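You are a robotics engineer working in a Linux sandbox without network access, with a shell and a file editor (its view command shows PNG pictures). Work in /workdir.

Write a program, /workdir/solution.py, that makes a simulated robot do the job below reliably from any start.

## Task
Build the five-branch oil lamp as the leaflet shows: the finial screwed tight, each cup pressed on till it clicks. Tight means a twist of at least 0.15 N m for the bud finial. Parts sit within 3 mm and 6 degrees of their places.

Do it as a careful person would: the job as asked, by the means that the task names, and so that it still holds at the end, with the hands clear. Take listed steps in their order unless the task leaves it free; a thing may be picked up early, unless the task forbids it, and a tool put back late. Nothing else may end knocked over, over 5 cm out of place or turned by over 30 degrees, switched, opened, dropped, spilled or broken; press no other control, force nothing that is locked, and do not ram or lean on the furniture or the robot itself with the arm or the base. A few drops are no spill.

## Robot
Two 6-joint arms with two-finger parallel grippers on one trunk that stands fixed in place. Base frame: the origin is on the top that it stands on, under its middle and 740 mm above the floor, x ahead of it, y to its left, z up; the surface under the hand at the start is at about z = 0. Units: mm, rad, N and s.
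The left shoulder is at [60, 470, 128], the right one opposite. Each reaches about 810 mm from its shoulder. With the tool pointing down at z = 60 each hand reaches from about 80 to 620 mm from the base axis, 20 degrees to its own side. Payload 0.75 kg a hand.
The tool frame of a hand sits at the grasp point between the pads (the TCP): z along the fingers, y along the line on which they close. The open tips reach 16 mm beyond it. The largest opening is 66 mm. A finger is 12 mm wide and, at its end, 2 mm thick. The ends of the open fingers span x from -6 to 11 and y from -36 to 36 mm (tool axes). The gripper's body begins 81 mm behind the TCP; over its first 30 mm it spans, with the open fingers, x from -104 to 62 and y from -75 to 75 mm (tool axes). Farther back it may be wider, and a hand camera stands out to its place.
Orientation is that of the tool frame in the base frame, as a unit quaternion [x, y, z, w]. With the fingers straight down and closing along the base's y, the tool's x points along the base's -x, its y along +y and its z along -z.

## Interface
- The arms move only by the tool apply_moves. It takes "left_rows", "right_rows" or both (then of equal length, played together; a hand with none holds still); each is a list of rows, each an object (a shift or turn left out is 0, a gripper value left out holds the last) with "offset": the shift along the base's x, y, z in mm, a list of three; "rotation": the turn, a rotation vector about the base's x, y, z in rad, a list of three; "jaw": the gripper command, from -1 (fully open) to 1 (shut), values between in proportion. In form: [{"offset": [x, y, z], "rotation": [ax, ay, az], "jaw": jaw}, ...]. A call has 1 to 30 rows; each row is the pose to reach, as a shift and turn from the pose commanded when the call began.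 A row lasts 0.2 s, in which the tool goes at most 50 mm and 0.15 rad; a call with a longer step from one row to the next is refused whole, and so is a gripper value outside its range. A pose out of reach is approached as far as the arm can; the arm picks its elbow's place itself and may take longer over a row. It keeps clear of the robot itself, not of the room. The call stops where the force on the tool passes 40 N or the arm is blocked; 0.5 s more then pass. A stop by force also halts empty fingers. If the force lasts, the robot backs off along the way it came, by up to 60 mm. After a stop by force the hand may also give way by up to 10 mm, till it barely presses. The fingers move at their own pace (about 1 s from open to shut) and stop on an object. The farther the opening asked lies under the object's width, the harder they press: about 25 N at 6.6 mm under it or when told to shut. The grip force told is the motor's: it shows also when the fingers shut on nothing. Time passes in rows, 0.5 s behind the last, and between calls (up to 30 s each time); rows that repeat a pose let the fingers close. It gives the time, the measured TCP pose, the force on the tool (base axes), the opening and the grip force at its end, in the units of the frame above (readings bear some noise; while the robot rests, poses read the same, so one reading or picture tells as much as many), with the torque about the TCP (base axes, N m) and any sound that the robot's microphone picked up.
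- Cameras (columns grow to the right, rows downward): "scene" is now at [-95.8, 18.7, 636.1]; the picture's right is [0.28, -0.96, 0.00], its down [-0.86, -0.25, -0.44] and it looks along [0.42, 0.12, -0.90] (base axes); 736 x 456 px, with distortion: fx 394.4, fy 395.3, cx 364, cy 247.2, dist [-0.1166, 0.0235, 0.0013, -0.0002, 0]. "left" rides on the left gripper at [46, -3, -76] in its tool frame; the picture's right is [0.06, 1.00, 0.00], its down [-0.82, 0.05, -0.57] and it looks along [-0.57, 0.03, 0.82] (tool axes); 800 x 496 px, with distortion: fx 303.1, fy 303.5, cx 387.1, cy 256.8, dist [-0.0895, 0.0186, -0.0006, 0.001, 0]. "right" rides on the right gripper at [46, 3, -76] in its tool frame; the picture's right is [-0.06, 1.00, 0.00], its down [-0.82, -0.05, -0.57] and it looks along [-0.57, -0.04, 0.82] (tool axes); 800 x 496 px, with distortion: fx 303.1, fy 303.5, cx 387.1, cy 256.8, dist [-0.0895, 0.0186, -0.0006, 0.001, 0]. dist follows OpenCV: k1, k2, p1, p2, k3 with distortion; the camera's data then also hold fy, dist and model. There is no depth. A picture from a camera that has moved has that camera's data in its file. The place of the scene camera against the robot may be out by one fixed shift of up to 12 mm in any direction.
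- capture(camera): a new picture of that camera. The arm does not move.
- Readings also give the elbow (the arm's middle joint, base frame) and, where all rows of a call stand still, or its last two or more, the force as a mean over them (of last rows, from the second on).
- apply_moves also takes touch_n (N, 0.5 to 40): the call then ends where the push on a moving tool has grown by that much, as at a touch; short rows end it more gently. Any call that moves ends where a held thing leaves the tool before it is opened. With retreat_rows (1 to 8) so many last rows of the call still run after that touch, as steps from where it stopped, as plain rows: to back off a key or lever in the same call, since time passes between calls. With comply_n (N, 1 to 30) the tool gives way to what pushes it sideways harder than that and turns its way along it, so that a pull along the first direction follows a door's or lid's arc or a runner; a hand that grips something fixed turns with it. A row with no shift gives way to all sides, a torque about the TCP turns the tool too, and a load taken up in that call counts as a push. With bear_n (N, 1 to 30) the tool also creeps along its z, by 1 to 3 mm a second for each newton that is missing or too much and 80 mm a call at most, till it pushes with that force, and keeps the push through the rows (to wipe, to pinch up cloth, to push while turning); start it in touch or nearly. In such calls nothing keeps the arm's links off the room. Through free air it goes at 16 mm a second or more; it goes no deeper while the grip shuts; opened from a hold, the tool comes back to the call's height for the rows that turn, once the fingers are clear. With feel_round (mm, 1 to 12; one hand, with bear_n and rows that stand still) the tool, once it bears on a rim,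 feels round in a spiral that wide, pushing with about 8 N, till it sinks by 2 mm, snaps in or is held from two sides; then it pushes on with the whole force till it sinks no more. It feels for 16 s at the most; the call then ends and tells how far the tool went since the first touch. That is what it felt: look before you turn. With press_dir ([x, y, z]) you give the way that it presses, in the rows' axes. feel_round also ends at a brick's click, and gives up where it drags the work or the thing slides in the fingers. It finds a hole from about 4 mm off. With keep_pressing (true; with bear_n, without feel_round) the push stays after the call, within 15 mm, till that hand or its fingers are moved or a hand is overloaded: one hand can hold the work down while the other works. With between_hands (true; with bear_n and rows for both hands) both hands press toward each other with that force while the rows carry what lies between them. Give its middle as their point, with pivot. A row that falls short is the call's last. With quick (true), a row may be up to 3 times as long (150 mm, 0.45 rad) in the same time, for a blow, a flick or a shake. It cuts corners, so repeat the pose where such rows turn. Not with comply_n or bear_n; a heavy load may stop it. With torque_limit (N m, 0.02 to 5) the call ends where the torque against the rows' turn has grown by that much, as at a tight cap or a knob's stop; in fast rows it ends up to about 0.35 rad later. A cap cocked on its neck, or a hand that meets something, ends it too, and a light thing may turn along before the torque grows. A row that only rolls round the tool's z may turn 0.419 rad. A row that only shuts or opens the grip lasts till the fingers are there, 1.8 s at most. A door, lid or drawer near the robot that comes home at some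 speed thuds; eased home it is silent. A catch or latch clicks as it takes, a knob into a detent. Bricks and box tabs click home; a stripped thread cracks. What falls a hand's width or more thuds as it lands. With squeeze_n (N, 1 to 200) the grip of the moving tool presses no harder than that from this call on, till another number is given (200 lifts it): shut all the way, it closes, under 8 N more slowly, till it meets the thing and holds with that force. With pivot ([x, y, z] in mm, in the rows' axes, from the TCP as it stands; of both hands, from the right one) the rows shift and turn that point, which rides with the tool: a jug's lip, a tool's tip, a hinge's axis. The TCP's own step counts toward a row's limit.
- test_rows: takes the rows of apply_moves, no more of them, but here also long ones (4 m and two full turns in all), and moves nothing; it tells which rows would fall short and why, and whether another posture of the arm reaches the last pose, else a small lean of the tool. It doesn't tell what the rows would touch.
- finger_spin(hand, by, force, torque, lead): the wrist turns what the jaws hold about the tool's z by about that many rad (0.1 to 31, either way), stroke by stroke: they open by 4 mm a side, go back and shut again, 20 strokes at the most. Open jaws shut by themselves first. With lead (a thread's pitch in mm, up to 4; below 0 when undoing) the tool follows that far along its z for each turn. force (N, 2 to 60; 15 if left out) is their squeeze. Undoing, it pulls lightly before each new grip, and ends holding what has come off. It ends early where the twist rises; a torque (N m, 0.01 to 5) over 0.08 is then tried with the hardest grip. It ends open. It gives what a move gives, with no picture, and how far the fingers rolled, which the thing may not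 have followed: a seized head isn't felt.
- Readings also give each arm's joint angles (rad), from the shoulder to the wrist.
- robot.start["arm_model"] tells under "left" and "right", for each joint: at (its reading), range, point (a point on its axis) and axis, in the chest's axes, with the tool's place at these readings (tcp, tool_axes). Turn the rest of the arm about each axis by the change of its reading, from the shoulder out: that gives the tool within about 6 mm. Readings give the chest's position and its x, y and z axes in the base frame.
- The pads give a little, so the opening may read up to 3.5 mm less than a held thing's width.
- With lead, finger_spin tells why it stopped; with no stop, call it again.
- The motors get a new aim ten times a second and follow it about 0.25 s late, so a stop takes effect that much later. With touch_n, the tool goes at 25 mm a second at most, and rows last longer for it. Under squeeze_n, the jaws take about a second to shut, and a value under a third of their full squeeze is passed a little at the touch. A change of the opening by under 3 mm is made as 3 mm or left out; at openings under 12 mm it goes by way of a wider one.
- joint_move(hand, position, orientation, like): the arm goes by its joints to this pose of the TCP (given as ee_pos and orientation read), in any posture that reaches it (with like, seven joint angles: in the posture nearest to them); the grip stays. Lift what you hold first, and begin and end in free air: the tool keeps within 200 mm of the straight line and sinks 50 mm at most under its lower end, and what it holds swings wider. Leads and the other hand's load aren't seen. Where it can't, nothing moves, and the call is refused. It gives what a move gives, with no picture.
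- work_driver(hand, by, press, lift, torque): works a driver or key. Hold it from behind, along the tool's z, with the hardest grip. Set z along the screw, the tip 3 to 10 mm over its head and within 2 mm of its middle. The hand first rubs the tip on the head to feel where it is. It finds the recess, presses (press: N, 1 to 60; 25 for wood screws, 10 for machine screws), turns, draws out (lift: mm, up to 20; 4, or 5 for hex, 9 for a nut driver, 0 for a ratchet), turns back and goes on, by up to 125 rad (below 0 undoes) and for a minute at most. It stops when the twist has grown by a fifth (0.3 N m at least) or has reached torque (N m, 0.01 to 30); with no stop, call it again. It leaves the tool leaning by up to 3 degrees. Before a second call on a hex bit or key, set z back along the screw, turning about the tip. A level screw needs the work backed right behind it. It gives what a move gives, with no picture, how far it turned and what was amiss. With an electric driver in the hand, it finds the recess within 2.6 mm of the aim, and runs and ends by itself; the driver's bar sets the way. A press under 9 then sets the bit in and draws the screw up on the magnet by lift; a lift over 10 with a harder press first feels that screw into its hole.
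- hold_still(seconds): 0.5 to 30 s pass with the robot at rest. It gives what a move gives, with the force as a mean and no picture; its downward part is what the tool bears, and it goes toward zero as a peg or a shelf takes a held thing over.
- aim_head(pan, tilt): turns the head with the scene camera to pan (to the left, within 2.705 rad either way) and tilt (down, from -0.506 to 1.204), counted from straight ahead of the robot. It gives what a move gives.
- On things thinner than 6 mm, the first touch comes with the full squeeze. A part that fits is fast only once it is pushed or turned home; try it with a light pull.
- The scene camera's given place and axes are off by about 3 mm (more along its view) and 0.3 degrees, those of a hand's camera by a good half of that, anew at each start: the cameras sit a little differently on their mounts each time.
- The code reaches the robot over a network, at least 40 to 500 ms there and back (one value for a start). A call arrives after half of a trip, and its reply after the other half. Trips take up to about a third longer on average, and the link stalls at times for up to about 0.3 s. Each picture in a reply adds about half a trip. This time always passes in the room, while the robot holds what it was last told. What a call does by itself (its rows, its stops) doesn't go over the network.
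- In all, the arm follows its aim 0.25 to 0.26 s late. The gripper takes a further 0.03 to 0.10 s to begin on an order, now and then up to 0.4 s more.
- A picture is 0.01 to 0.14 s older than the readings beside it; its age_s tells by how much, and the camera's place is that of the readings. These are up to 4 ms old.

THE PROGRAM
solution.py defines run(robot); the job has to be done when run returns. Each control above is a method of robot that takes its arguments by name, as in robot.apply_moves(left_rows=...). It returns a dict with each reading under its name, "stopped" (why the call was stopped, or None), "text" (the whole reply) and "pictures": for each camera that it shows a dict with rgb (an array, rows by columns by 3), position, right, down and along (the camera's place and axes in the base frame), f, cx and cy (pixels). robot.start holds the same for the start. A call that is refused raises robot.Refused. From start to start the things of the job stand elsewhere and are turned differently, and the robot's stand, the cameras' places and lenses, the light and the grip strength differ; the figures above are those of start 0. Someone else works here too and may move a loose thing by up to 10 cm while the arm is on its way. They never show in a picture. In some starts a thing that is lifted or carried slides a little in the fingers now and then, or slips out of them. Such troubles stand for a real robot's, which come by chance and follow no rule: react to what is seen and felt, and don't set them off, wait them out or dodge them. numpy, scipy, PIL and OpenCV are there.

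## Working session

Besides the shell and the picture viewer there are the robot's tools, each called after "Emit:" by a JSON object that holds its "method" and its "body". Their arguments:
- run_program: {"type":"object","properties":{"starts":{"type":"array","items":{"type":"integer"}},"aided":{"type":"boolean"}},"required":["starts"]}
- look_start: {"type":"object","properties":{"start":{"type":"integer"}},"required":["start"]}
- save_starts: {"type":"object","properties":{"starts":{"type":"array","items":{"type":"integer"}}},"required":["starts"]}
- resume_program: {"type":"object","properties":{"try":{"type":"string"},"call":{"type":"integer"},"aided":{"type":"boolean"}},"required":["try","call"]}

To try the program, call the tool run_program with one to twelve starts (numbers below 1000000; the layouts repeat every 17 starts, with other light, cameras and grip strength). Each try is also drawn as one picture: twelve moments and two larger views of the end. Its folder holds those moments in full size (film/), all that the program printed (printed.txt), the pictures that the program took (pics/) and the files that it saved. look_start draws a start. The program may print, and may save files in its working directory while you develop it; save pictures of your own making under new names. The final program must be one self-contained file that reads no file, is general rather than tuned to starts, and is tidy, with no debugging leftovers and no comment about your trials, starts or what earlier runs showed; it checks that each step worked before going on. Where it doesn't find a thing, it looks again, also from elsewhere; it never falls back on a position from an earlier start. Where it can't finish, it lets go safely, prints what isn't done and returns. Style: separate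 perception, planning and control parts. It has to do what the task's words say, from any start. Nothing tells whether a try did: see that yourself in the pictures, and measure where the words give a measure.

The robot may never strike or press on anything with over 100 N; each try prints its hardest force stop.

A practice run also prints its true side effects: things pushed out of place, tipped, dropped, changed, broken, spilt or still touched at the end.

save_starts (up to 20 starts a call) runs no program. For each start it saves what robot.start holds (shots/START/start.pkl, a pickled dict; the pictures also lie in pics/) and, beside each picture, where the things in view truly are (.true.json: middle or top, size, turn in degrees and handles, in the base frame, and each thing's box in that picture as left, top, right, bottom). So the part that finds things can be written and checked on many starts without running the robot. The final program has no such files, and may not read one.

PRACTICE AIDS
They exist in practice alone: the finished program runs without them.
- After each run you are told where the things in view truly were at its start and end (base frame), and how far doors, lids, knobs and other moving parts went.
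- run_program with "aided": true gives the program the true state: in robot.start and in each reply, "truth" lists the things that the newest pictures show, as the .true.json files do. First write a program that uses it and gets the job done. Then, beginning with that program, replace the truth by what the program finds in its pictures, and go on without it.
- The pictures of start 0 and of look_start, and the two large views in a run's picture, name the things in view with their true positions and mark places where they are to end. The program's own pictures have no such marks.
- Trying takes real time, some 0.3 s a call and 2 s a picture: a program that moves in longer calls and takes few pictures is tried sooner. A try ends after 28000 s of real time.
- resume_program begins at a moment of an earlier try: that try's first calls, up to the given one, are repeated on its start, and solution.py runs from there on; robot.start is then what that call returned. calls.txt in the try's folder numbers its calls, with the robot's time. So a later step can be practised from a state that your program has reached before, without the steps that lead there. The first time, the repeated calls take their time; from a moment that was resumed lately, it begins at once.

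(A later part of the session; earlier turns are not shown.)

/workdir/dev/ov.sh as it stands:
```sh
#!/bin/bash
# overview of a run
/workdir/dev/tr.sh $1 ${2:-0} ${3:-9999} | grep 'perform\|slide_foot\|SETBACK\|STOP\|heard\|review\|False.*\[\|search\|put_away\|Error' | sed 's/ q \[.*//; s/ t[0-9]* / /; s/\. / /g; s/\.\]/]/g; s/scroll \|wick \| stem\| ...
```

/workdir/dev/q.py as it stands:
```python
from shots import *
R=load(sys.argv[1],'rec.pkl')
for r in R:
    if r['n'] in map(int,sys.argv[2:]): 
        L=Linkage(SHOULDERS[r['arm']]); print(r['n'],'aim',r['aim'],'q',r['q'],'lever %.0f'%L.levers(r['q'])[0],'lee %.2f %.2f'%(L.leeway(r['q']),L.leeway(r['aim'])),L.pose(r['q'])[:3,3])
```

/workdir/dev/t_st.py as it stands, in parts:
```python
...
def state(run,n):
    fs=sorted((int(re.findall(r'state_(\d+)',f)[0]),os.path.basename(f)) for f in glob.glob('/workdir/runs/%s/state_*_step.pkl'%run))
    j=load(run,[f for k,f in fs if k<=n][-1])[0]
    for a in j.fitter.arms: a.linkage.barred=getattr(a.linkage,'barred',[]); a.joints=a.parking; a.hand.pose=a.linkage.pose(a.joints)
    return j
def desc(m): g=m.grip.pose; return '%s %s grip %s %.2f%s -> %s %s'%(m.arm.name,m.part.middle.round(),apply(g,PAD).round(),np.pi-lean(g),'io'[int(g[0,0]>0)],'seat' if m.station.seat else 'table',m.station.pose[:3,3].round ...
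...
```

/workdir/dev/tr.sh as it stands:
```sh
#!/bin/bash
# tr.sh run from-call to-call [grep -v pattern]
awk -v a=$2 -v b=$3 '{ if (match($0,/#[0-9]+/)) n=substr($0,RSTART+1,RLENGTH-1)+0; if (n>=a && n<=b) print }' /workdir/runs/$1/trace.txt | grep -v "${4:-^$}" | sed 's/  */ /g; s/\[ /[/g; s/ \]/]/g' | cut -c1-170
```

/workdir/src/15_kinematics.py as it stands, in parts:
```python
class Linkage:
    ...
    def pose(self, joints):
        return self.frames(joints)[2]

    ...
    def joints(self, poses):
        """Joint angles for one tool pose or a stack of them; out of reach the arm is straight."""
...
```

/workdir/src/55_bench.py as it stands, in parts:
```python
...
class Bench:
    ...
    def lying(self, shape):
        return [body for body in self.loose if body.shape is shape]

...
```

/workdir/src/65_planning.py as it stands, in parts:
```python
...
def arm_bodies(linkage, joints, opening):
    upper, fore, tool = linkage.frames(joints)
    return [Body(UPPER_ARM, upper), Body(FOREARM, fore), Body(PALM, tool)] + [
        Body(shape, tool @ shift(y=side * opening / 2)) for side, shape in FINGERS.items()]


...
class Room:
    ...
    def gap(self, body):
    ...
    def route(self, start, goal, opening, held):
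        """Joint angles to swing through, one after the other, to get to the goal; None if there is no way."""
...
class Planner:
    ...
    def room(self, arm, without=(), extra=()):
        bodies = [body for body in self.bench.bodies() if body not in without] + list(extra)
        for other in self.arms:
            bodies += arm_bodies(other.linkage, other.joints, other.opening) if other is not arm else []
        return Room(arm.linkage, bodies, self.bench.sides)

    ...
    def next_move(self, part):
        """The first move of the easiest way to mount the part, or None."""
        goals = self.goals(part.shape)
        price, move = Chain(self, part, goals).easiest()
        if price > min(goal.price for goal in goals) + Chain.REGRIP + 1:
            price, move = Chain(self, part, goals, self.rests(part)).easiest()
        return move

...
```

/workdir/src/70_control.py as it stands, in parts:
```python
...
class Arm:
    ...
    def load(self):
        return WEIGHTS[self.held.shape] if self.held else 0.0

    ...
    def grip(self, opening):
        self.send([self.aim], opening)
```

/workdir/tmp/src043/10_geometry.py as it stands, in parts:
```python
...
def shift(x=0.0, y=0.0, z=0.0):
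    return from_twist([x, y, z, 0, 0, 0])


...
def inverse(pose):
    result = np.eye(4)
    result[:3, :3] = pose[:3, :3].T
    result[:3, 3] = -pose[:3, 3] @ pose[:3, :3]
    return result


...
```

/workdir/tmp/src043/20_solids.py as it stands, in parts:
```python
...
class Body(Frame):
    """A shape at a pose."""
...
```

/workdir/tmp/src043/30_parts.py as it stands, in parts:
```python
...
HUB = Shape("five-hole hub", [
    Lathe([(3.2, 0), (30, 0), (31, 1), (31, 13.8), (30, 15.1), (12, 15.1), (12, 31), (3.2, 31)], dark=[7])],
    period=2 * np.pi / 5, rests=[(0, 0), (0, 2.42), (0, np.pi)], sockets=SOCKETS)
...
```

```bash
cd /workdir; cat src/65_planning.py
```

```text
# ======================================================================================
# Planning, part 2: free ways for an arm, and how a part gets to its seat
# ======================================================================================


def arm_bodies(linkage, joints, opening):
    upper, fore, tool = linkage.frames(joints)
    return [Body(UPPER_ARM, upper), Body(FOREARM, fore), Body(PALM, tool)] + [
        Body(shape, tool @ shift(y=side * opening / 2)) for side, shape in FINGERS.items()]


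def strain(linkage, joints):
    """How ill postures suit fine work; endless where the arm can't take them."""
    leeway = linkage.leeway(joints)
    price = (2.5 * ramp(joints[..., 2], 1.25, 0.56) ** 2 + 0.5 * joints[..., 3] ** 2 + ramp(joints[..., 4], 0.7, 0.25)
             + ramp(joints[..., 1], -0.3, -0.6) + 0.1 * abs(joints[..., 5]) + ramp(leeway, 0.2, 0))
    price = price + sum(3 * ramp(norm(joints - barred, axis=-1), 0.6, 0.2) for barred in linkage.barred)
    return np.where(leeway > 0.02, price, np.inf)


class Room:
    """What one arm has to keep clear of."""

    FAR = 30.0
    ARM_SLACK = 5.0  # the arm and the hand's body keep this much farther off than the fingers
    BASE_SLACK = 42.0  # the robot itself holds the hand's body this far from the arm's base

    def __init__(self, linkage, bodies, sides):
        self.linkage, self.sides = linkage, sides
        self.clouds = [body.points for body in bodies]
        self.boxes = np.array([[cloud.min(0), cloud.max(0)] for cloud in self.clouds])
        self.own_base = np.array([body.distance(linkage.shoulder) < 0 for body in bodies])
        self.base = bodies[self.own_base.argmax()]

    def gap(self, body):
        shape, points = body.shape, body.points
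        low, high = points.min(0), points.max(0)
        near = ((self.boxes[:, 0] < high + self.FAR) & (self.boxes[:, 1] > low - self.FAR)).all(1)
        gap = min(self.FAR, low[2] + 3, low[1] - self.sides[0], self.sides[1] - high[1])
        back = inverse(body.world)
        for k in np.flatnonzero(near & ~(self.own_base & (shape is UPPER_ARM))):
            points = apply(back, self.clouds[k])
            points = points[((points > shape.low - self.FAR) & (points < shape.high + self.FAR)).all(1)]
            gap = shape.distance(points).min(initial=gap)
        return gap

    def clearance(self, joints, opening, held=None):
        """The least gap round the arm and what it holds (a body posed in the tool frame)."""
        bodies = arm_bodies(self.linkage, joints, opening)
        bodies += [Body(held.shape, bodies[2].pose @ held.pose)] if held else []
        gaps = [self.gap(body) - self.ARM_SLACK * (k < 3) for k, body in enumerate(bodies)]
        return min(*gaps, self.base.distance(bodies[2].points).min() - self.BASE_SLACK)

    def allows(self, tool, opening, held=None, margin=2.5):
        joints = self.linkage.joints(tool)
        return self.linkage.leeway(joints) > 0 and self.clearance(joints, opening, held) > margin

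    def free_way(self, tool, direction, most, opening, held=None, margin=2.5):
        """How far, up to the most, the tool can go straight in a direction."""
        ways = np.linspace(0, most, int(np.ceil(most / 10)) + 1)
        for reached, way in zip(ways, ways[1:]):
            if not self.allows(shift(*way * direction) @ tool, opening, held, margin):
                return reached
        return most

    def tightness(self, shape, grip, station):
        """The price of the lack of room for the hand to come and go at a station, open and with the part."""
        tool, held = station.pose @ grip.pose, shape and Body(shape, inverse(grip.pose))
        back = grip.approach if station.seat is None else norm(station.lead)
        least = np.inf
        for share in np.linspace(0, 1, 4):
            for pose, opening, load in ((tool @ shift(z=-share * back), grip.opening, None),
                                        (shift(*share * station.lead) @ tool, grip.width, share == 1 and held)):
                joints = self.linkage.joints(pose)
                least = min(least, self.clearance(joints, opening, load) if self.linkage.leeway(joints) > 0 else 0)
                if least < 2.5:
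                    return np.inf
        return 1.5 * ramp(least, 9, 2.5)

    def swing_is_free(self, start, goal, opening, held, margin):
        """The margin is asked for in mid-swing; near an end that has less it tapers off."""
        probes = np.array([apply(self.linkage.pose(joints), PALM.points[::40]) for joints in (start, goal)])
        length = 1.2 * norm(probes[1] - probes[0], axis=1).max() + 120 * abs(goal - start)[3:].sum() + 1
        ends = 0.75 * np.array([self.clearance(joints, opening, held) for joints in (start, goal)]) - 1.5
        way, least_leeway = 5.0, min(self.linkage.leeway(start), 0) - 0.15
        while way < length:
            joints = start + (goal - start) * way / length
            needed = min(margin, ends[0] + 0.12 * way, ends[1] + 0.12 * (length - way))
            gap = self.clearance(joints, opening, held)
            if gap < needed or self.linkage.leeway(joints) < least_leeway:
                return False
            way += gap - needed + 8
        return True

    def waypoints(self, joints, scattered):
        """Postures by way of which the arm might get away from this one."""
        tool = self.linkage.pose(joints)
        inward = unit((self.linkage.shoulder - tool[:3, 3]) * [1, 1, 0])
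        steps = [50 * UP, 110 * UP, 180 * UP, 80 * inward + 15 * UP, 160 * inward + 30 * UP,
                 -60 * tool[:3, 2], 70 * tool[:3, 0], -70 * tool[:3, 0]]
        points = [self.linkage.joints(shift(*step) @ tool) for step in steps]
        points += [self.linkage.posture(joints[0], distance, 310, roll=joints[5]) for distance in (230, 350)]
        points += [joints + [waist, -rise, 0, 0, 0, 0] for waist, rise in ((0.3, 0), (-0.3, 0), (0, 0.2), (0, 0.4))]
        spread = np.outer(np.linspace(0.3, 1.5, scattered), [0.2, 0.15, 0.2, 0.3, 0.3, 0.3])
        return points + list(joints + spread * np.random.default_rng(0).normal(size=spread.shape))

    def route(self, start, goal, opening, held):
        """Joint angles to swing through, one after the other, to get to the goal; None if there is no way."""
        for margin, scattered in ((18, 0), (18, 60), (10, 120)):
            points = [joints for end in (start, goal) for joints in self.waypoints(end, scattered)
                      if self.linkage.leeway(joints) > 0 and self.clearance(joints, opening, held) > margin]
            points = np.array([start, goal] + points)
            lengths, free = norm((points[:, None] - points) * [2, 2, 2, 1, 1, 1], axis=2) + 0.5, set()
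            for _ in range(400):
                totals, onward = dijkstra(lengths, indices=1, return_predecessors=True)
                if np.isinf(totals[0]):
                    break
                path = [0]
                while path[-1] != 1:
                    path.append(onward[path[-1]])
                for leg in zip(path, path[1:]):
                    if leg not in free and not self.swing_is_free(*points[list(leg)], opening, held, margin):
                        lengths[leg] = lengths[leg[::-1]] = np.inf
                        break
                    free.add(leg)
                else:
                    return points[path[1:]]
        return None


# A pose for a part, the shift from there into free air, a price, and the lamp's seat if it is one.
Station = namedtuple("Station", "pose lead price seat", defaults=(50 * UP, 0.0, None))
# An arm takes a part, regarded as turned by the spin, with a grip and brings it to a station.
Move = namedtuple("Move", "arm part spin grip station")


class Planner:
    HUB_TURNS = np.array([turn(z=yaw) for yaw in evenly(12, HUB.period)])
    HUB_DRAG = {-1: 0.1, 0: 0.4, 1: 0.25, 2: 0.1, 3: 0.1, 4: 0.05}  # odds that the finial drags it so many turns back
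    BRANCH_LEAD = (24, 0, 38)

    def __init__(self, bench, arms):
        self.bench, self.arms = bench, arms
        self.grudges = Counter()  # added prices of an arm with a grip

    def room(self, arm, without=(), extra=()):
        bodies = [body for body in self.bench.bodies() if body not in without] + list(extra)
        for other in self.arms:
            bodies += arm_bodies(other.linkage, other.joints, other.opening) if other is not arm else []
        return Room(arm.linkage, bodies, self.bench.sides)

    def finished_lamp(self):
        """Bodies for the branches and cups that are yet to come; without a hub, for every way it may be turned."""
        hubs = [hub.world for hub in self.bench.mounted(HUB)] or [
            self.bench.foot.world @ SEATS[HUB][1][0] @ turn(z=yaw) for yaw in evenly(3, HUB.period)]
        return [Body(shape, hub @ socket @ pose) for hub in hubs for socket in SOCKETS
                for shape, pose in ((BRANCH, np.eye(4)), (CUP, SEATS[CUP][1][0]))]

    def rests(self, part, keep_clear=()):
        """Stations on the table with room all round: in the part's usual rest, and lying as it does now."""
        shape = part.shape
        others = [body for body in self.bench.bodies() + self.finished_lamp() + list(keep_clear) if body is not part]
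        cloud = np.concatenate([body.points[::3, :2] for body in others])
        places = np.mgrid[100:501:50, -400:401:50].reshape(2, -1).T
        gaps = [norm(cloud - place, axis=1).min() - shape.radius for place in places]
        present = min(shape.rests, key=lambda rest: norm(rest[2, :3] - part.world[2, :3]) if shape is BRANCH
                      else abs(lean(rest) - lean(part.world)))
        poses = [resting(shape, turn(z=yaw) @ rest, np.zeros(2)).pose
                 for rest in shape.rests if rest is present or rest is shape.rests[0]
                 for yaw in (evenly(12) if lean(rest) > 0.1 else evenly(3, shape.period) if shape.period else [0])]
        return [Station(shift(*place) @ pose, price=0.6 * ramp(gap, 60, 15))
                for place, gap in zip(places, gaps) if gap > 15 for pose in poses]

    def ease(self, shape, poses):
        """For each arm and each of the poses, the least strain of holding the shape there to mount it."""
        grips = np.concatenate([spins(shape) @ grip.pose for grip in GRIPS[shape] if np.isfinite(grip.mounting)])
        tools = np.array(poses)[..., None, :, :] @ grips
        palms = tools[..., :3, 3] - 110 * tools[..., :3, 2]
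        cramped = sum(4 * ramp(body.distance(palms), 130, 70) for body in (self.bench.leaflet, self.bench.mast) if body)
        return np.array([(strain(arm.linkage, arm.linkage.joints(tools)) + cramped).min(-1) for arm in self.arms])

    def socket_price(self, room, socket):
        """The price of the easiest hold in which an arm has room to plug a branch into the socket."""
        grips = [grip for grip in GRIPS[BRANCH] if np.isfinite(grip.mounting)]
        strains = strain(room.linkage, room.linkage.joints(socket @ [grip.pose for grip in grips]))
        station = Station(socket, socket[:3, :3] @ self.BRANCH_LEAD, seat=Frame(socket))
        prices = (strains[k] + room.tightness(BRANCH, grips[k], station) for k in np.argsort(strains) if strains[k] < 5)
        return next(filter(np.isfinite, prices), np.inf)

    def hub_prices(self, stand, thorough=False):
        """For each way to turn the hub, how hard its sockets are to reach, above all from the branches' side."""
        places = np.array([body.middle for body in self.bench.lying(BRANCH)] or [stand[:3, 3]])
        far = [1.5 * np.mean(norm(places - arm.linkage.shoulder, axis=1) > 560) for arm in self.arms]
        turns = [hub.pose for hub in self.bench.mounted(HUB)] or self.HUB_TURNS
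        sockets = (stand @ SEATS[HUB][1][0] @ turns)[:, None] @ SOCKETS
        prices = self.ease(BRANCH, sockets @ shift(*self.BRANCH_LEAD))
        if thorough:
            rooms = [self.room(arm, self.bench.loose + self.bench.lamp) for arm in self.arms]
            prices = np.maximum(prices, [[[self.socket_price(room, socket) for socket in five] for five in sockets]
                                         for room in rooms])
        prices = np.minimum((prices.T + far).min(-1), 20).sum(0)
        return sum(odds * np.roll(prices, steps) for steps, odds in self.HUB_DRAG.items())

    def goals(self, shape):
        """The stations at which a part can be mounted."""
        seats = self.bench.free_seats(shape)
        if shape is BRANCH:
            return [Station(seat.world, seat.world[:3, :3] @ self.BRANCH_LEAD, seat=seat) for seat in seats]
        if shape in (FINIAL, CUP):
            return [Station(seat.world, (23 if shape is FINIAL else 30) * UP, seat=seat) for seat in seats]
        stand = self.bench.foot.world
        turns = zip(self.HUB_TURNS, self.hub_prices(stand, thorough=True)) if shape is HUB else [(np.eye(4), 0)]
        return [Station(stand @ shift(z=ROD_TOP - 8) @ yaw, 30 * UP, price, seats[0]) for yaw, price in turns]

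    def next_move(self, part):
        """The first move of the easiest way to mount the part, or None."""
        goals = self.goals(part.shape)
        price, move = Chain(self, part, goals).easiest()
        if price > min(goal.price for goal in goals) + Chain.REGRIP + 1:
            price, move = Chain(self, part, goals, self.rests(part)).easiest()
        return move

    def move_aside(self, part, keep_clear=(), obstacles=()):
        return Chain(self, part, self.rests(part, keep_clear), obstacles=obstacles).easiest()[1]

    def is_shut_in(self, part):
        """Whether no hand could get at the part any more once the lamp has its branches."""
        near = norm((part.middle - self.bench.foot.middle)[:2]) < 170
        return near and not self.move_aside(part, obstacles=self.finished_lamp())

    def place_for_load(self, arm):
        """A station on the table for what the arm holds, just as it holds it: if need be, a little aslant."""
        shape, room, grip = arm.held.shape, self.room(arm), Grip(inverse(arm.held.pose), arm.opening)
        rests = self.rests(arm.held)
        for slant in (0, 0.15, -0.15, 0.3, -0.3):
            turns = spins(shape) @ turn(*slant * grip.pose[:3, 1])
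            stations = [rest._replace(pose=resting(shape, pose, apply(rest.pose, shape.middle)).pose)
                        for rest in rests for pose in rest.pose @ turns]
            tools = np.array([station.pose for station in stations]) @ grip.pose
            prices = strain(arm.linkage, arm.linkage.joints(tools)) + [station.price for station in stations]
            for k in np.argsort(prices + norm((tools - arm.pose)[:, :3, 3], axis=1) / 400)[:400]:
                if np.isfinite(room.tightness(shape, grip, stations[k])):
                    return stations[k]
        return None

    def best_stand(self):
        """The shift of the foot, maybe none, that best brings the whole lamp within reach, and what is in its way."""
        foot, options, effort = self.bench.foot, [], 2.5 + 0.5 * len(self.bench.lamp)
        clouds = {body: body.points[::3, :2] - foot.world[:2, 3] for body in self.bench.bodies()
                  if body not in self.bench.lamp}
        for step in np.mgrid[-160:161:20, -160:161:20].reshape(2, -1).T:
            stand, track = shift(*step) @ foot.world, np.linspace(0.25 * step, step, 4)[:, None]
            price = self.ease(FINIAL, stand @ shift(z=ROD_TOP + 16)).min() + effort * step.any() + 0.02 * norm(step)
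            blocking = [body for body, cloud in clouds.items()
                        if step.any() and norm(cloud - track, axis=2).min() < FOOT.high[0] + 10]
            if np.isfinite(price) and all(body in self.bench.loose for body in blocking):
                options.append((price + 1.5 * len(blocking), stand, step, blocking))
        for thorough in (False, True):
            options = sorted(options, key=lambda option: option[0] + self.hub_prices(option[1], thorough).min())
            options = options[:3] + options[3:24:4]
        return options[0][2:] if options else (np.zeros(2), [])

    def reach(self, part, grips, step=np.zeros(2)):
        """A move that brings a hand to a piece of the lamp and shifts it level by the step, if any; or None."""
        options = []
        for arm in self.arms:
            rooms = [self.room(arm, [part])] + 2 * [self.room(arm, self.bench.lamp)]
            for grip in grips:
                for spin in spins(part.shape):
                    track = [Station(shift(*share * step) @ part.world @ spin, 0 * UP) for share in (0, 0.5, 1)]
                    joints = arm.linkage.joints(np.array([station.pose for station in track]) @ grip.pose)
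                    price = (grip.price + self.grudges[arm, grip] + strain(arm.linkage, joints).sum()
                             + 0.3 * abs(joints[0] - arm.joints).sum())
                    options.append((price, zip(rooms, track), Move(arm, part, spin, grip, track[-1])))
        return next((move for price, stops, move in sorted(options, key=lambda option: option[0])
                     if all(np.isfinite(room.tightness(None, move.grip, station)) for room, station in stops)), None)

    def viewpoints(self, piece):
        """Up to two postures, as (arm, joints), from which empty hands see a piece of the lamp from different sides."""
        options, chosen, rooms = [], [], {arm: self.room(arm) for arm in self.arms}
        for arm, yaw, pitch in product(self.arms, evenly(18), (0, 0.3)):
            tool = shift(*piece.middle) @ turn(z=yaw) @ turn(y=np.pi - pitch) @ shift(85, 0, -80)
            joints, eye = arm.linkage.joints(tool), (tool @ arm.linkage.mount - self.bench.foot.world)[:2, 3]
            price = strain(arm.linkage, joints) + 0.1 * abs(joints - arm.joints).sum() + 3 * ramp(norm(eye), 130, 90)
            options.append((price, yaw, arm, joints))
        for price, yaw, arm, joints in sorted(options, key=lambda option: option[0]):
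            apart = all(abs(wrap(yaw - other[0])) > 1.2 for other in chosen)
            if len(chosen) < 2 and apart and np.isfinite(price) and rooms[arm].clearance(joints, OPEN) > 15:
                chosen.append((yaw, arm, joints))
        return [choice[1:] for choice in chosen]


class Chain:
    """Searches for moves that bring a part from where it lies, by way of rests if need be, to a goal.

    Holds are first rated by the arm's posture alone; the room round one is checked once it is needed.
    """

    REGRIP = 3.0  # the price of setting a part down and taking it anew
    UNCHECKED = 0.5
    MOST_MOVES, MOST_CHECKS = 4, 1500

    def __init__(self, planner, part, goals, rests=(), obstacles=()):
        self.part, self.spins = part, spins(part.shape)
        self.rooms = {arm: planner.room(arm, [part], obstacles) for arm in planner.arms}
        self.holds = [(arm, grip) for arm in planner.arms for grip in GRIPS[part.shape]]
        self.stations = [Station(part.world), *goals, *rests]
        self.endings = np.float32([np.inf] + [goal.price for goal in goals] + [np.inf] * len(rests))
        self.stays = np.float32([np.inf] * (1 + len(goals)) + [rest.price + self.REGRIP for rest in rests])
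        poses = np.array([station.pose for station in self.stations])[:, None] @ self.spins
        mounts = np.array([[station.seat is not None] for station in self.stations])
        self.prices = np.stack([np.float32(self.first_prices(arm, grip, poses) + np.where(mounts, grip.mounting, 0)
                                           + planner.grudges[arm, grip]) for arm, grip in self.holds], 1)
        self.least, self.checked = self.prices.min(2), set()

    def first_prices(self, arm, grip, poses):
        tools = poses @ grip.pose
        lowest = (tools[..., 2, :3] @ PALM_CORNERS.T).min(-1) + tools[..., 2, 3]
        prices = strain(arm.linkage, arm.linkage.joints(tools)) + grip.price / 2 + self.UNCHECKED
        return np.where(lowest > Room.ARM_SLACK + 1.5, prices, np.inf)

    def cheapest(self):
        """The price of the chain that seems cheapest, and its gripping and releasing: (station, hold, spin)."""
        onward = self.endings
        for _ in range(self.MOST_MOVES - 1):
            holding = (self.least + onward[:, None]).min(0)
            onward = np.minimum(onward, (self.least + holding).min(1) + self.stays)
        holding, station, events = (self.least + onward[:, None]).min(0), 0, []
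        price = (self.least[0] + holding).min()
        while np.isfinite(price) and np.isinf(self.endings[station]):
            hold = (self.least[station] + holding).argmin()
            for station in (station, (self.least[:, hold] + onward).argmin()):
                events.append((station, hold, self.prices[station, hold].argmin()))
        return price, events

    def turned(self, station, spin):
        return self.stations[station]._replace(pose=self.stations[station].pose @ self.spins[spin])

    def easiest(self):
        """The price of the easiest chain, and its first move."""
        while len(self.checked) < self.MOST_CHECKS:
            price, events = self.cheapest()
            if not events:
                break
            if self.checked.issuperset(events):
                (_, hold, first_spin), (station, _, spin) = events[:2]
                arm, grip = self.holds[hold]
                return price, Move(arm, self.part, self.spins[first_spin], grip, self.turned(station, spin))
            for station, hold, spin in sorted(set(events) - self.checked):
                self.checked.add((station, hold, spin))
                arm, grip = self.holds[hold]
                tightness = self.rooms[arm].tightness(self.part.shape, grip, self.turned(station, spin))
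                self.prices[station, hold, spin] += tightness - self.UNCHECKED
                self.least[station, hold] = self.prices[station, hold].min()
                if np.isinf(tightness):
                    break
        return np.inf, None
```

```bash
cd /workdir/dev; for s in 44 49 50 53 55 63 65; do echo == $s; ./tr.sh 044_start$s 0 9999 | awk '/slide_foot/{p=1} /^step/{p=0} p' | grep 'slide_foot\|push\|grip #\|STOP' | sed 's/ ex .*//; s/ q \[.*//' | awk 'NR<5 || NR%4==0 || /grip|slide|STOP/' ; done
```

```text
== 44
 slide_foot #37 t410 left lamp foot at [328. 126. 100.] grip [0. 0. 38.] lean 0.80i -> table [288. 186. 0.]
 .grip #44 37.40 F [0.6 -4.6 6.6] p2.7
 .push #45 [-4.39 6.69 -1.] at [324.43 122.78 48.56] F [8.2 -20.8 8.3] p2.2
 .push #46 [-4.39 6.69 -0.51] at [321.37 130.08 49.09] F [6.7 -13.2 4.5] p-0.7
 .push #50 [-4.75 6.44 -0.35] at [305.62 155.38 50.21] F [10.1 -18.2 12.] p5.9
 .push #54 [-5.43 5.87 -0.34] at [288.24 180.04 51.43] F [11.6 -18.3 12.8] p6.4
 .grip #57 58.30 F [-0.2 0.6 2.8] p-3.3
== 49
 slide_foot #37 t427 left lamp foot at [286. -8. 100.] grip [0. 0. 38.] lean 0.80i -> table [246. -28. 0.]
 .grip #44 37.40 F [-3.2 8.4 6.4] p2.6
 .push #45 [-7.23 -3.43 -1.] at [290.52 -4.27 48.11] F [10.2 1.4 13.3] p7.8
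 .push #46 [-7.24 -3.41 0.] at [289.8 -5.8 48.22] F [14.2 1.9 12.5] p6.7
 .push #50 [-7.63 -2.39 -0.74] at [264.24 -19.26 48.77] F [17.3 -5.9 11.5] p4.8
 .grip #55 58.50 F [-3.7 4.4 2.2] p-2.0
== 50
 slide_foot #39 t434 right lamp foot at [315. -9. 100.] grip [0. 0. 38.] lean 0.80i -> table [255. 71. 0.]
 .grip #47 37.00 F [4. 2.2 5.9] p1.5
 .push #48 [-4.79 6.4 -1.] at [318.04 -11.72 48.39] F [-2.3 -12.5 7.] p4.3
 .push #49 [-4.8 6.4 -0.] at [314.15 -7.47 48.96] F [-1.4 -12.9 6.8] p4.1
 .push #53 [-4.75 6.44 0.14] at [295.6 18.58 49.79] F [-1.9 -17.4 10.5] p8.3
 .push #57 [-5.01 6.23 -0.03] at [277.56 44.07 50.23] F [0.2 -16.9 9.2] p6.8
 .push #61 [-3.52 4.54 -0.17] at [259.16 67.06 51.03] F [-1.6 -18.7 10.5] p8.5
 .grip #63 57.60 F [-2. -6.9 2.4] p-2.9
== 53
 slide_foot #39 t421 right lamp foot at [369. -165. 100.] grip [0. 0. 38.] lean 0.80i -> table [309. -205. 0.]
 .grip #47 37.40 F [3. -2.1 9.2] p5.7
 .push #48 [-6.67 -4.42 -1.] at [371.59 -169.95 48.36] F [20.2 8.3 10.3] p4.3
 .push #49 [-6.65 -4.45 -0.59] at [364.72 -172.81 48.52] F [20.3 8.2 10.] p4.0
 .push #53 [-6.22 -5.03 -0.37] at [337.75 -188.33 48.94] F [19.2 10.5 11.3] p5.1
 .push #57 [-4.89 -5.49 0.08] at [313.89 -207.51 49.55] F [16.6 12.8 10.9] p4.7
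 .grip #59 58.40 F [-2. -0.2 2.2] p0.4
== 55
 slide_foot #62 t504 right lamp foot at [361. -63. 100.] grip [0. 0. 38.] lean 0.80i -> table [281. -103. 0.]
 .grip #70 37.10 F [-1.2 8.3 9.6] p5.6
 .push #71 [-7.15 -3.6 -1.] at [355.79 -60.05 48.65] F [8.7 20.2 8.8] p3.1
 .push #72 [-7.14 -3.61 -0.36] at [352.73 -64.28 48.63] F [10.1 21.8 7.4] p1.5
 .push #76 [-7.44 -2.93 0.2] at [330.11 -79.95 49.64] F [12.9 17.6 8.] p2.4
 .push #80 [-7.58 -2.56 -0.07] at [302.39 -91.86 50.14] F [12.8 15.1 9.6] p4.2
 .push #84 [-3.16 -0.16 -0.2] at [277.14 -100.9 50.09] F [12.7 13.5 8.2] p3.1
 .grip #86 58.00 F [-0.8 3.5 2.9] p-2.7
 slide_foot #474 t1663 right lamp foot at [277. -100. 100.] grip [0. 0. 38.] lean 1.10i -> table [257. -140. -0.]
 .grip #484 37.10 F [3.2 4.6 0.6] p5.5
 .push #485 [-3.55 -7.17 -1.] at [283.47 -105.88 46.53] F [15. 16.5 -0.5] p4.1
 .push #489 [-3.05 -7.4 -0.11] at [268.24 -134.94 46.91] F [13.5 15.4 -0.4] p4.2
 .grip #493 58.30 F [6.3 5.2 -4.5] p-5.3
== 63
 slide_foot #37 t420 left lamp foot at [323. 92. 100.] grip [0. 0. 38.] lean 0.80i -> table [263. 112. 0.]
 .grip #44 35.70 F [11.9 -7.2 -0.2] p1.9
 .push #45 [-7.59 2.54 -1.] at [325.63 96.29 52.08] F [19.4 -13.2 1.4] p2.2
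 .push #46 [-7.64 2.38 -3.56] at [320.4 99. 53.76] F [20.9 -11.1 5.3] p6.0
 .push #50 [-7.65 2.33 0.] at [290.79 107.24 57.65] F [19. -9.3 8.6] p9.3
 !! STOP stopped in row 2 (left hand): the held thing left the tool; the commanded pose is now the measured one
 .grip #55 23.50 F [-0.5 0. 1.6] p5.3
== 65
 slide_foot #58 t484 right lamp foot at [454. -90. 100.] grip [0. 0. 38.] lean 0.80i -> table [294. -130. 0.]
 .grip #66 37.10 F [7.7 0. 9.4] p4.2
 .push #67 [-7.76 -1.94 -1.] at [455. -94.28 48.61] F [18.8 8.2 7.3] p0.6
 .push #68 [-7.76 -1.93 -0.73] at [449.46 -96.21 49.12] F [23. 9.2 9.2] p2.0
 .push #72 [-7.78 -1.86 -0.43] at [419.79 -104.47 50.18] F [22. 8.9 10.] p2.7
 .push #76 [-7.78 -1.86 -0.13] at [387.98 -112.14 51.14] F [22.2 7.7 11.3] p3.9
 .push #80 [-7.77 -1.91 0.18] at [357.13 -118.55 51.5] F [20.1 7.1 13.6] p6.3
 .push #84 [-7.77 -1.91 0.] at [327.56 -125.88 52.05] F [20.1 6.6 15.7] p8.2
 .push #88 [-7.61 -2.46 0.] at [295.54 -133.8 52.5] F [20. 8.2 16.6] p8.7
 .grip #90 57.40 F [-1.4 0.4 0.8] p-9.6
```

```bash
cd /workdir/dev; ./ov.sh 044_start65 100 260; grep -n "STOP" ../runs/044_start65/trace.txt | head
```

```text
 #142 right hub at [484 42 16] grip [0 0 26] lean 0.60i -> seat [294 -129 192]
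 !! STOP stopped in row 3 (right hand): the force on the tool passed its limit at 40 N (the readings are from after the stop); the commanded pose is n
 !! SETBACK stopped in row 3 (right hand): the force on the tool passed its limit at 40 N (the readings are from after the stop); the commanded pose i
 !! SETBACK the arm was held up on its way #154
 put_away #159 t718
 search #173 t752
 #210 right hub at [399 -350 16] grip [0 0 26] lean 0.45i -> seat [294 -129 192]
 locate v214 False [0.84 0.05] 0.41 [0 0 0 0 0 0]
 !! SETBACK the hub is not where it was #214
 review v218 gone [] new ['hub [387 -444 16] lean 0.00'] missing [] 
 #218 right hub at [387 -444 16] grip [0 0 26] lean 0.45i -> seat [294 -129 192]
 #260 right banded at [316 -21 26] grip [0 0 36] lean 0.30i -> seat [294 -129 192]
159:   !! STOP stopped in row 3 (right hand): the force on the tool passed its limit at 40 N (the readings are from after the stop); the commanded pose is now the measured one
```

```bash
cd /workdir/dev; ./ov.sh 044_start53 1000 1150;  ./ov.sh 044_start58 | grep -B1 -A2 SETBACK; ./ov.sh 044_start49 | grep -B1 -A2 SETBACK
```

```text
 !! heard: snap #1015
 #1020 right cup at [268 70 13] grip [0 0 19] lean 0.30i -> seat [283 -289 122]
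 !! STOP stopped in row 12 (right hand): the held thing left the tool; the commanded pose is now the measured one
 !! SETBACK the cup slipped out of the fingers #1030
 review v1034 gone [] new ['cup [427 -116 17] lean 0.96'] missing [] 
 !! SETBACK there is no way to bring a cup to its place #1034
 search #1035 t3375
 !! SETBACK there is no way to bring a cup to its place #1075
 !! SETBACK there is no way to bring a cup to its place #1076
 search #1077 t3534
 !! SETBACK there is no way to bring a cup to its place #1117
 !! SETBACK there is no way to bring a cup to its place #1118
 search #1119 t3665
 #614 right branch at [101 200 14] grip [34 0 15] lean 0.40o -> seat [150 -145 99]
 !! SETBACK the branch has slid too far in the fingers #632
 put_away #638 t2088
 #652 right branch at [501 -400 15] grip [28 0 16] lean 0.50i -> seat [150 -145 98]
 !! SETBACK the branch has slid too far in the fingers #711
 put_away #718 t2407
 search #731 t2438
--
 !! STOP stopped in row 5 (right hand): the held thing left the tool; the commanded pose is now the measured one
 !! SETBACK the cup slipped out of the fingers #1092
 review v1096 gone [] new ['cup [202 -355 13] lean 0.00'] missing [] 
 #1096 right cup at [202 -355 13] grip [0 0 19] lean 0.30i -> seat [89 -176 123]
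 locate v938 False [0.94 0.09] 0.45 [0 0 0 0 0 0]
 !! SETBACK the cup is not where it was #938
 review v942 gone [] new ['cup [340 -409 13] lean 0.00'] missing [] 
 #942 right cup at [340 -409 13] grip [0 0 19] lean 0.30i -> seat [321 -73 121]
```

```bash
cd /workdir/dev; ./tr.sh 044_start65 142 160; python q.py 044_start65 150 151 152 153 154 155; sed -n '152,158p' ../runs/044_start65/calls.txt | cut -c1-200; ./tr.sh 044_start53 1020 1034; cat t_st.py
```

```text
 perform #142 t677 right five-hole hub at [484. 42. 16.] grip [0. 0. 26.] lean 0.60i -> seat [294. -129. 192.] q [1.08 -0.18 1.9 -0.28 0.87 0.49]
 close_in #142 t677
 .swing #143 miss [1.29 0.41 -0.92] F [-10.1 -11.4 -0.5] p0.0 ex [0. 0. 0.]
 locate v144 True [0.84] 0.84 [-0.16 0.16 0.01 0.15 -0.22 0.02]
 .glide #145 miss [-0.39 -0.23 0.89 0.07 0.16 -0.12] F [-9.1 -13.4 0.9] p0.0 ex [0. 0. 0.]
 locate v146 True [0.84 0.81] 0.82 [0.15 0.38 0.33 -0.05 0.12 0.05]
 .glide #147 miss [-0.65 0.63 -0.37 -0.1 0.34 -0.19] F [-10.6 -13.8 1.5] p0.0 ex [-0.7 0.6 -0.4]
 .trim #147 miss [-0.65 0.63 -1.37 -0.1 0.34 -0.19] F [-10.6 -13.8 1.5] p0.0 ex [-0.7 0.6 -0.4]
 .grip #148 23.80 F [-4.2 -4.7 4.7] p1.7 ex [-0.3 0.3 0.]
 .glide #149 miss [0.79 -0.35 6.66 0.44 -0.31 -0.3] F [0.6 0.1 -10.8] p0.0 ex [0.6 0.1 7.]
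 locate_held v150 True [0.79] 0.79 [0.17 -0.36 0.48 0.09 0.16 0.18]
 carry #150 t696
 !! STOP stopped in row 3 (right hand): the force on the tool passed its limit at 40 N (the readings are from after the stop); the commanded pose is now the measured one
 !! SETBACK stopped in row 3 (right hand): the force on the tool passed its limit at 40 N (the readings are from after the stop); the commanded pose is now the measured o
retreat #151 t698
 .grip #152 23.80 F [-9.1 -10.2 -4.5] p9.1 ex [-2.6 -3.1 -17.3]
 !! SETBACK the arm was held up on its way #154
retreat #154 t704
 .grip #155 23.80 F [10.5 12.6 -4.9] p1.3 ex [-0.6 0.5 0.]
 .glide #156 miss [1.48 1.66 4.27 0.67 -0.44 -0.36] F [-0.1 1.1 -9.8] p0.0 ex [1.1 0.6 3.6]
step #156 t708
 take_stock #156 t708
 .swing #157 miss [-1.91 0.7 -0.2] F [9.7 0.3 1.8] p0.0 ex [0. 0. 0.]
 put_away #159 t718
 set_down #159 t718
 carry #159 t718
 .swing #160 miss [-1.28 0.88 -2.4] F [-11.5 -2.9 -3.7] p0.0 ex [0. 0. 0.]
 locate_held v161 True [0.86] 0.86 [0.07 -0.01 -0.26 0.07 -1.1 -0.]
151 aim [ 0.89  0.77  1.04  0.02  0.82 -0.05] q [ 0.89  0.77  1.04  0.02  0.82 -0.05] lever 543 lee 0.38 0.38 [460.5  31.3  57.9]
152 aim [ 0.89  0.77  1.04  0.02  0.82 -0.05] q [ 0.89  0.77  1.03  0.02  0.82 -0.05] lever 544 lee 0.38 0.38 [461.7  31.7  59. ]
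153 aim [ 0.89  0.69  0.97  0.02  0.89 -0.04] q [ 0.89  0.75  0.94  0.03  0.89 -0.05] lever 546 lee 0.38 0.41 [466.4  39.1 102.3]
155 aim [ 0.89  0.69  0.94  0.03  0.89 -0.05] q [ 0.89  0.75  0.94  0.02  0.89 -0.05] lever 545 lee 0.38 0.38 [465.8  39.2 102.7]
152 288.0 s apply_moves
153 289.9 s apply_moves
154 290.7 s joint_move
155 291.5 s apply_moves
156 293.1 s apply_moves
157 298.0 s apply_moves
158 298.8 s joint_move
 perform #1020 t3309 right wick cup at [268. 70. 13.] grip [0. 0. 19.] lean 0.30i -> seat [283. -289. 122.] q [0.46 -0.29 2.17 0.33 1.18 -1.47]
 close_in #1020 t3309
 .swing #1021 miss [-0.35 -0.83 -2.35] F [-4.9 -11.9 -3.7] p0.0 ex [0. 0. 0.]
 .swing #1022 miss [-0.17 -0.52 -2.27] F [0.4 1.4 4.1] p0.0 ex [0. 0. 0.]
 locate v1023 True [0.86] 0.86 [-0.58 -0.39 0.54 0.19 -0.07 0.]
 .glide #1024 miss [-0.37 -0.07 1.46 0.01 0.21 -0.01] F [-2.8 -10.9 0.8] p0.0 ex [-0.4 0.9 0.8]
 locate v1025 True [0.86 0.87] 0.87 [0.36 0.09 -0.28 -0.14 0.03 -0.]
 .glide #1026 miss [-0.4 0.05 2.3 0.04 0.24 -0.07] F [-4.5 -11.4 1.8] p0.0 ex [-0.4 0.3 0.1]
 .trim #1026 miss [-0.4 0.05 1.3 0.04 0.24 -0.07] F [-4.5 -11.4 1.8] p0.0 ex [-0.4 0.3 0.1]
 .grip #1027 41.60 F [-5. -13. 0.8] p-0.7 ex [-0.8 0.3 0.]
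 .glide #1028 miss [0.32 -0.01 2.65 0.06 -0.1 -0.29] F [0.2 0.4 -7.5] p0.0 ex [0.6 -0.1 2.6]
 locate_held v1029 True [0.92] 0.92 [-1.37 -0.16 0.21 -0.28 0.14 0.07]
 carry #1029 t3344
 !! STOP stopped in row 12 (right hand): the held thing left the tool; the commanded pose is now the measured one
 !! SETBACK the wick cup slipped out of the fingers #1030
retreat #1030 t3355
 .glide #1031 miss [2.25 1.5 -6.4 -0.43 0.95 -0.11] F [-8.3 -4.7 -10.] p0.0 ex [2.2 1.4 -3.6]
step #1031 t3358
 take_stock #1031 t3358
 .swing #1032 miss [1.8 0.32 -6.17] F [7.5 0.3 4.5] p0.0 ex [0. 0. 0.]
 review v1034 gone [] new ['wick cup [427. -116. 17.] lean 0.96'] missing [] 
 !! SETBACK there is no way to bring a wick cup to its place #1034
retreat #1034 t3371
step #1034 t3371
 take_stock #1034 t3371
from shots import *
import re
def state(run,n):
    fs=sorted((int(re.findall(r'state_(\d+)',f)[0]),os.path.basename(f)) for f in glob.glob('/workdir/runs/%s/state_*_step.pkl'%run))
    j=load(run,[f for k,f in fs if k<=n][-1])[0]
    for a in j.fitter.arms: a.linkage.barred=getattr(a.linkage,'barred',[]); a.joints=a.parking; a.hand.pose=a.linkage.pose(a.joints)
    return j
def desc(m): g=m.grip.pose; return '%s %s grip %s %.2f%s -> %s %s'%(m.arm.name,m.part.middle.round(),apply(g,PAD).round(),np.pi-lean(g),'io'[int(g[0,0]>0)],'seat' if m.station.seat else 'table',m.station.pose[:3,3].round())
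if __name__=='__main__':
  for run,n in (('043_start34',734),('043_start38',731)):
    j=state(run,n); m=j.planner.next_move(j.bench.lying(BRANCH)[0]); print(m and desc(m))
  run='043_start41'
  for n in (812,817):
    j=state(run,n); v=j.bench.witnesses[0]; old=list(j.bench.loose); j.bench.find_missing(v,[v]); print([(b.middle.round(),lean(b.world)) for b in j.bench.loose if b not in old])
```

```bash
cd /workdir/dev; cat shots.py q.py; cat ../src/15_kinematics.py; sed -n '148,152p' ../runs/044_start65/calls.txt; ls ../runs/044_start65 | grep -v '^v' | head -30
```

```text
from core import *
cv2.setNumThreads(1)
class U(pickle.Unpickler):
    def persistent_load(s,k): return None if k=="robot" else globals()[k.replace("Worker","Fitter")]
def load(run,name): return U(open('/workdir/runs/%s/%s'%(run,name),'rb')).load()
def mkview(run,sh):
    tag,n,meta,world,screens,bodies=sh
    v=View(dict(meta,rgb=cv2.imread('/workdir/runs/%s/v%d.png'%(run,n))[...,::-1]),world); v.screens=[Body(*s) for s in screens]; v.n=n
    return v,[Body(*b) for b in bodies]
def show(run,ns,size=330,which=-1,pad=40):
    ims=[]
    for n in ns:
        sh=[s for s in load(run,'shots.pkl') if s[1]==n][-1]; v,bs=mkview(run,sh); f=Fit([v],bs,[]); f.draw(); [o.match(1.0) for o in f.outlines]
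        im=zoom(v,f.outlines,bs[which].points,size,pad); cv2.putText(im,str(n),(4,16),0,.5,(255,255,255)); ims.append(im)
    return ims
def save(ims,cols=4,p='/workdir/tmp/m.png'):
    ims=ims+[0*ims[0]]*(-len(ims)%cols); cv2.imwrite(p,np.vstack([np.hstack(ims[i:i+cols]) for i in range(0,len(ims),cols)])[...,::-1])
if __name__=='__main__': ims=show(sys.argv[1],list(map(int,sys.argv[2:]))); save(ims,min(4,len(ims)))
def scene(run,k=-1,head=np.eye(4)):
    p=sorted(glob.glob('/workdir/runs/%s/pics/*scene.json'%run))[k]; d=json.load(open(p)); d['rgb']=np.ascontiguousarray(cv2.imread(p[:-4]+'png')[...,::-1])
    return View(d,head@camera_pose(d))
from shots import *
R=load(sys.argv[1],'rec.pkl')
for r in R:
    if r['n'] in map(int,sys.argv[2:]): 
        L=Linkage(SHOULDERS[r['arm']]); print(r['n'],'aim',r['aim'],'q',r['q'],'lever %.0f'%L.levers(r['q'])[0],'lee %.2f %.2f'%(L.leeway(r['q']),L.leeway(r['aim'])),L.pose(r['q'])[:3,3])
class Linkage:
    """One arm. Its joints: waist, shoulder, elbow, forearm roll, wrist pitch, wrist roll.

    The errors are those of the six joint readings, of the arm's stand and of its camera's mount.
    """

    UPPER_ARM, CROOK = np.hypot(300.0, 59.55), np.arctan2(59.55, 300.0)
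    FOREARM, HAND = 300.0, 199.7
    LOWEST = np.array([-2.3, -1.3, 0.56, -2.4, 0.25, -2.92])
    HIGHEST = np.array([2.3, 1.15, 2.75, 2.4, 2.1, 2.92])
    USUAL_ERRORS = np.r_[0.03, 0.015, 0.015, 0.07, 0.02, 0.035,
                         4, 4, 4, 0.006, 0.006, 0.001,
                         1.6, 1.6, 1.6, 0.003, 0.003, 0.003]

    def __init__(self, shoulder, mount=np.eye(4), errors=0 * USUAL_ERRORS):
        self.shoulder, self.mount, self.errors = np.array(shoulder, float), mount, errors
        self.stand = shift(*shoulder) @ from_twist(errors[6:12])
        self.barred = []  # postures that the arm failed to reach

    def corrected(self, change):
        return Linkage(self.shoulder, self.mount, self.errors + change)

    def frames(self, joints):
        """The poses of upper arm, forearm and tool; each has its z along the link."""
        waist, shoulder, elbow, twist, pitch, roll = joints + self.errors[:6]
        upper = self.stand @ turn(z=waist) @ turn(y=shoulder + self.CROOK)
        fore = upper @ from_twist([0, 0, self.UPPER_ARM, 0, elbow - self.CROOK, 0])
        wrist = fore @ from_twist([0, 0, self.FOREARM, 0, 0, twist]) @ turn(y=pitch)
        return upper, fore, wrist @ from_twist([0, 0, self.HAND, 0, 0, roll])

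    def pose(self, joints):
        return self.frames(joints)[2]

    def camera(self, joints):
        return self.pose(joints) @ self.mount @ from_twist(self.errors[12:])

    def joints(self, poses):
        """Joint angles for one tool pose or a stack of them; out of reach the arm is straight."""
        poses = inverse(self.stand) @ poses
        x, y, z = np.moveaxis(poses[..., :3, 3] - self.HAND * poses[..., :3, 2], -1, 0)
        a, b = self.UPPER_ARM, self.FOREARM
        bend = np.arccos(np.clip((x * x + y * y + z * z - a * a - b * b) / (2 * a * b), -1, 1))
        upper = np.arctan2(np.hypot(x, y), z) - np.arctan2(b * np.sin(bend), a + b * np.cos(bend))
        waist, fore = np.arctan2(y, x), upper + bend
        along = np.stack([np.sin(fore) * np.cos(waist), np.sin(fore) * np.sin(waist), np.cos(fore)], -1)
        across = np.stack([-np.sin(waist), np.cos(waist), 0 * waist], -1)
        wrist = np.stack([np.cross(across, along), across, along], -2) @ poses[..., :3, :3]
        return np.stack([waist, upper - self.CROOK, bend + self.CROOK,
                         np.arctan2(wrist[..., 1, 2], wrist[..., 0, 2]), np.arccos(np.clip(wrist[..., 2, 2], -1, 1)),
                         np.arctan2(wrist[..., 2, 1], -wrist[..., 2, 0])], -1) - self.errors[:6]

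    def levers(self, joints):
        """How far the wrist lies out from the shoulder and from the elbow."""
        fore = self.FOREARM * np.sin(joints[..., 1] + joints[..., 2])
        return self.UPPER_ARM * np.sin(joints[..., 1] + self.CROOK) + fore, fore

    def leeway(self, joints):
        """How far the nearest joint is from its limit; the hand must pass forearm and shoulder."""
        forearm = np.maximum(2.5 - abs(joints[..., 5]), 1.75 - joints[..., 4])
        shoulder = (self.levers(joints)[0] - 170) / self.FOREARM
        return np.min([(joints - self.LOWEST).min(-1), (self.HIGHEST - joints).min(-1), forearm, shoulder], axis=0)

    def bearing(self, point):
        return heading(point - self.shoulder)

    def posture(self, bearing, distance, height, pitch=0.0, sway=0.0, roll=0.0):
        """Joint angles that put the tool, pointing about downward, so far from the shoulder."""
        return self.joints(from_twist([*self.shoulder[:2], height, 0, 0, bearing]) @ shift(x=distance)
                           @ turn(y=np.pi - pitch) @ turn(x=sway) @ turn(z=roll))
148 283.5 s apply_moves
149 285.5 s apply_moves
150 285.6 s capture
151 287.2 s apply_moves
152 288.0 s apply_moves
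calls.txt
film
film.png
pics
printed.txt
rec.pkl
shots.pkl
solution.py
state_0_step.pkl
state_1000_step.pkl
state_1020_set_cup.pkl
state_1048_step.pkl
state_1068_set_cup.pkl
state_1107_step.pkl
state_1126_set_cup.pkl
state_1160_step.pkl
state_139_step.pkl
state_156_step.pkl
state_208_step.pkl
state_215_step.pkl
state_257_step.pkl
state_298_step.pkl
state_336_step.pkl
state_356_start_thread.pkl
state_546_step.pkl
state_55_step.pkl
state_574_plug.pkl
state_601_step.pkl
state_623_step.pkl
state_641_plug.pkl
```

```bash
cd /workdir/dev; cat > t65.py <<'E'
from t_st import *
run='044_start65'; j=state(run,142); arm=j.fitter.arms[1]; R={r['n']:r for r in load(run,'rec.pkl')}
hub=j.bench.lying(HUB)[0]; m=j.planner.next_move(hub); print(desc(m))
j.bench.loose.remove(hub); held=Body(HUB,inverse(m.grip.pose)); room=j.planner.room(arm)
q0=R[149]['q']; goal=arm.linkage.joints(shift(*m.station.lead)@m.station.pose@m.grip.pose)
rt=room.route(q0,goal,24,held); print(q0,rt)
for s in np.linspace(0,1,9):
    q=q0+s*(rt[0]-q0); print(s,arm.linkage.pose(q)[:3,3],[round(room.gap(b)) for b in arm_bodies(arm.linkage,q,24)])
for n in (147,148,149,151,152,153,155,156): print(n,R[n]['q'],R[n]['F'],R[n]['tau'])
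E
python t65.py; ls ../runs/044_start65/film
```

```text
right [484.  42.  16.] grip [ 0.  0. 26.] 0.60i -> seat [ 294. -129.  192.]
[ 0.88  0.78  0.97  0.06  0.79 -0.11] [[ 1.03 -0.01  1.47 -0.21  1.1   0.36]
 [ 1.08 -0.19  1.8  -0.26  0.96  0.46]]
0.0 [482.24  41.27  81.1 ] [30, 30, 30, 30, 30]
0.125 [465.33  33.23 115.44] [30, 30, 30, 30, 30]
0.25 [447.51  22.44 148.07] [30, 30, 30, 30, 30]
0.375 [429.03   8.99 178.78] [30, 30, 30, 30, 30]
0.5 [410.11  -6.99 207.38] [30, 30, 30, 30, 30]
0.625 [390.98 -25.34 233.7 ] [30, 30, 30, 30, 30]
0.75 [371.86 -45.88 257.58] [30, 30, 30, 30, 30]
0.875 [352.96 -68.41 278.89] [30, 30, 30, 30, 30]
1.0 [334.49 -92.7  297.52] [30, 30, 30, 30, 30]
147 [ 0.87  0.82  1.06  0.07  0.66 -0.12] [-10.6 -13.8   1.5] [-0.32  0.75  3.95 -0.08  2.81  0.02]
148 [ 0.87  0.82  1.04  0.06  0.66 -0.12] [-4.2 -4.7  4.7] [ 0.29 -2.14  0.09  0.24  0.9   0.06]
149 [ 0.88  0.78  0.97  0.06  0.79 -0.11] [  0.6   0.1 -10.8] [-0.22  6.82  4.   -0.11  0.83 -0.03]
151 [ 0.89  0.77  1.04  0.02  0.82 -0.05] [-7.8 -9.9 -4.1] [-0.    3.82  4.98 -0.12  2.9  -0.07]
152 [ 0.89  0.77  1.03  0.02  0.82 -0.05] [ -9.1 -10.2  -4.5] [ 0.48  4.18  5.42  0.01  3.16 -0.03]
153 [ 0.89  0.75  0.94  0.03  0.89 -0.05] [ -0.1   0.  -10.6] [ 0.08  6.6   3.98  0.01  0.82 -0.01]
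155 [ 0.89  0.75  0.94  0.02  0.89 -0.05] [10.5 12.6 -4.9] [-0.22  2.62 -1.54  0.02 -2.42  0.03]
156 [ 0.89  0.74  0.88  0.02  0.98 -0.05] [-0.1  1.1 -9.8] [0.51 6.06 3.5  0.15 0.58 0.02]
00_0s.png
01_116s.png
02_182s.png
03_315s.png
04_478s.png
05_676s.png
06_841s.png
07_1045s.png
08_1248s.png
09_1544s.png
10_1627s.png
11_1722s.png
```

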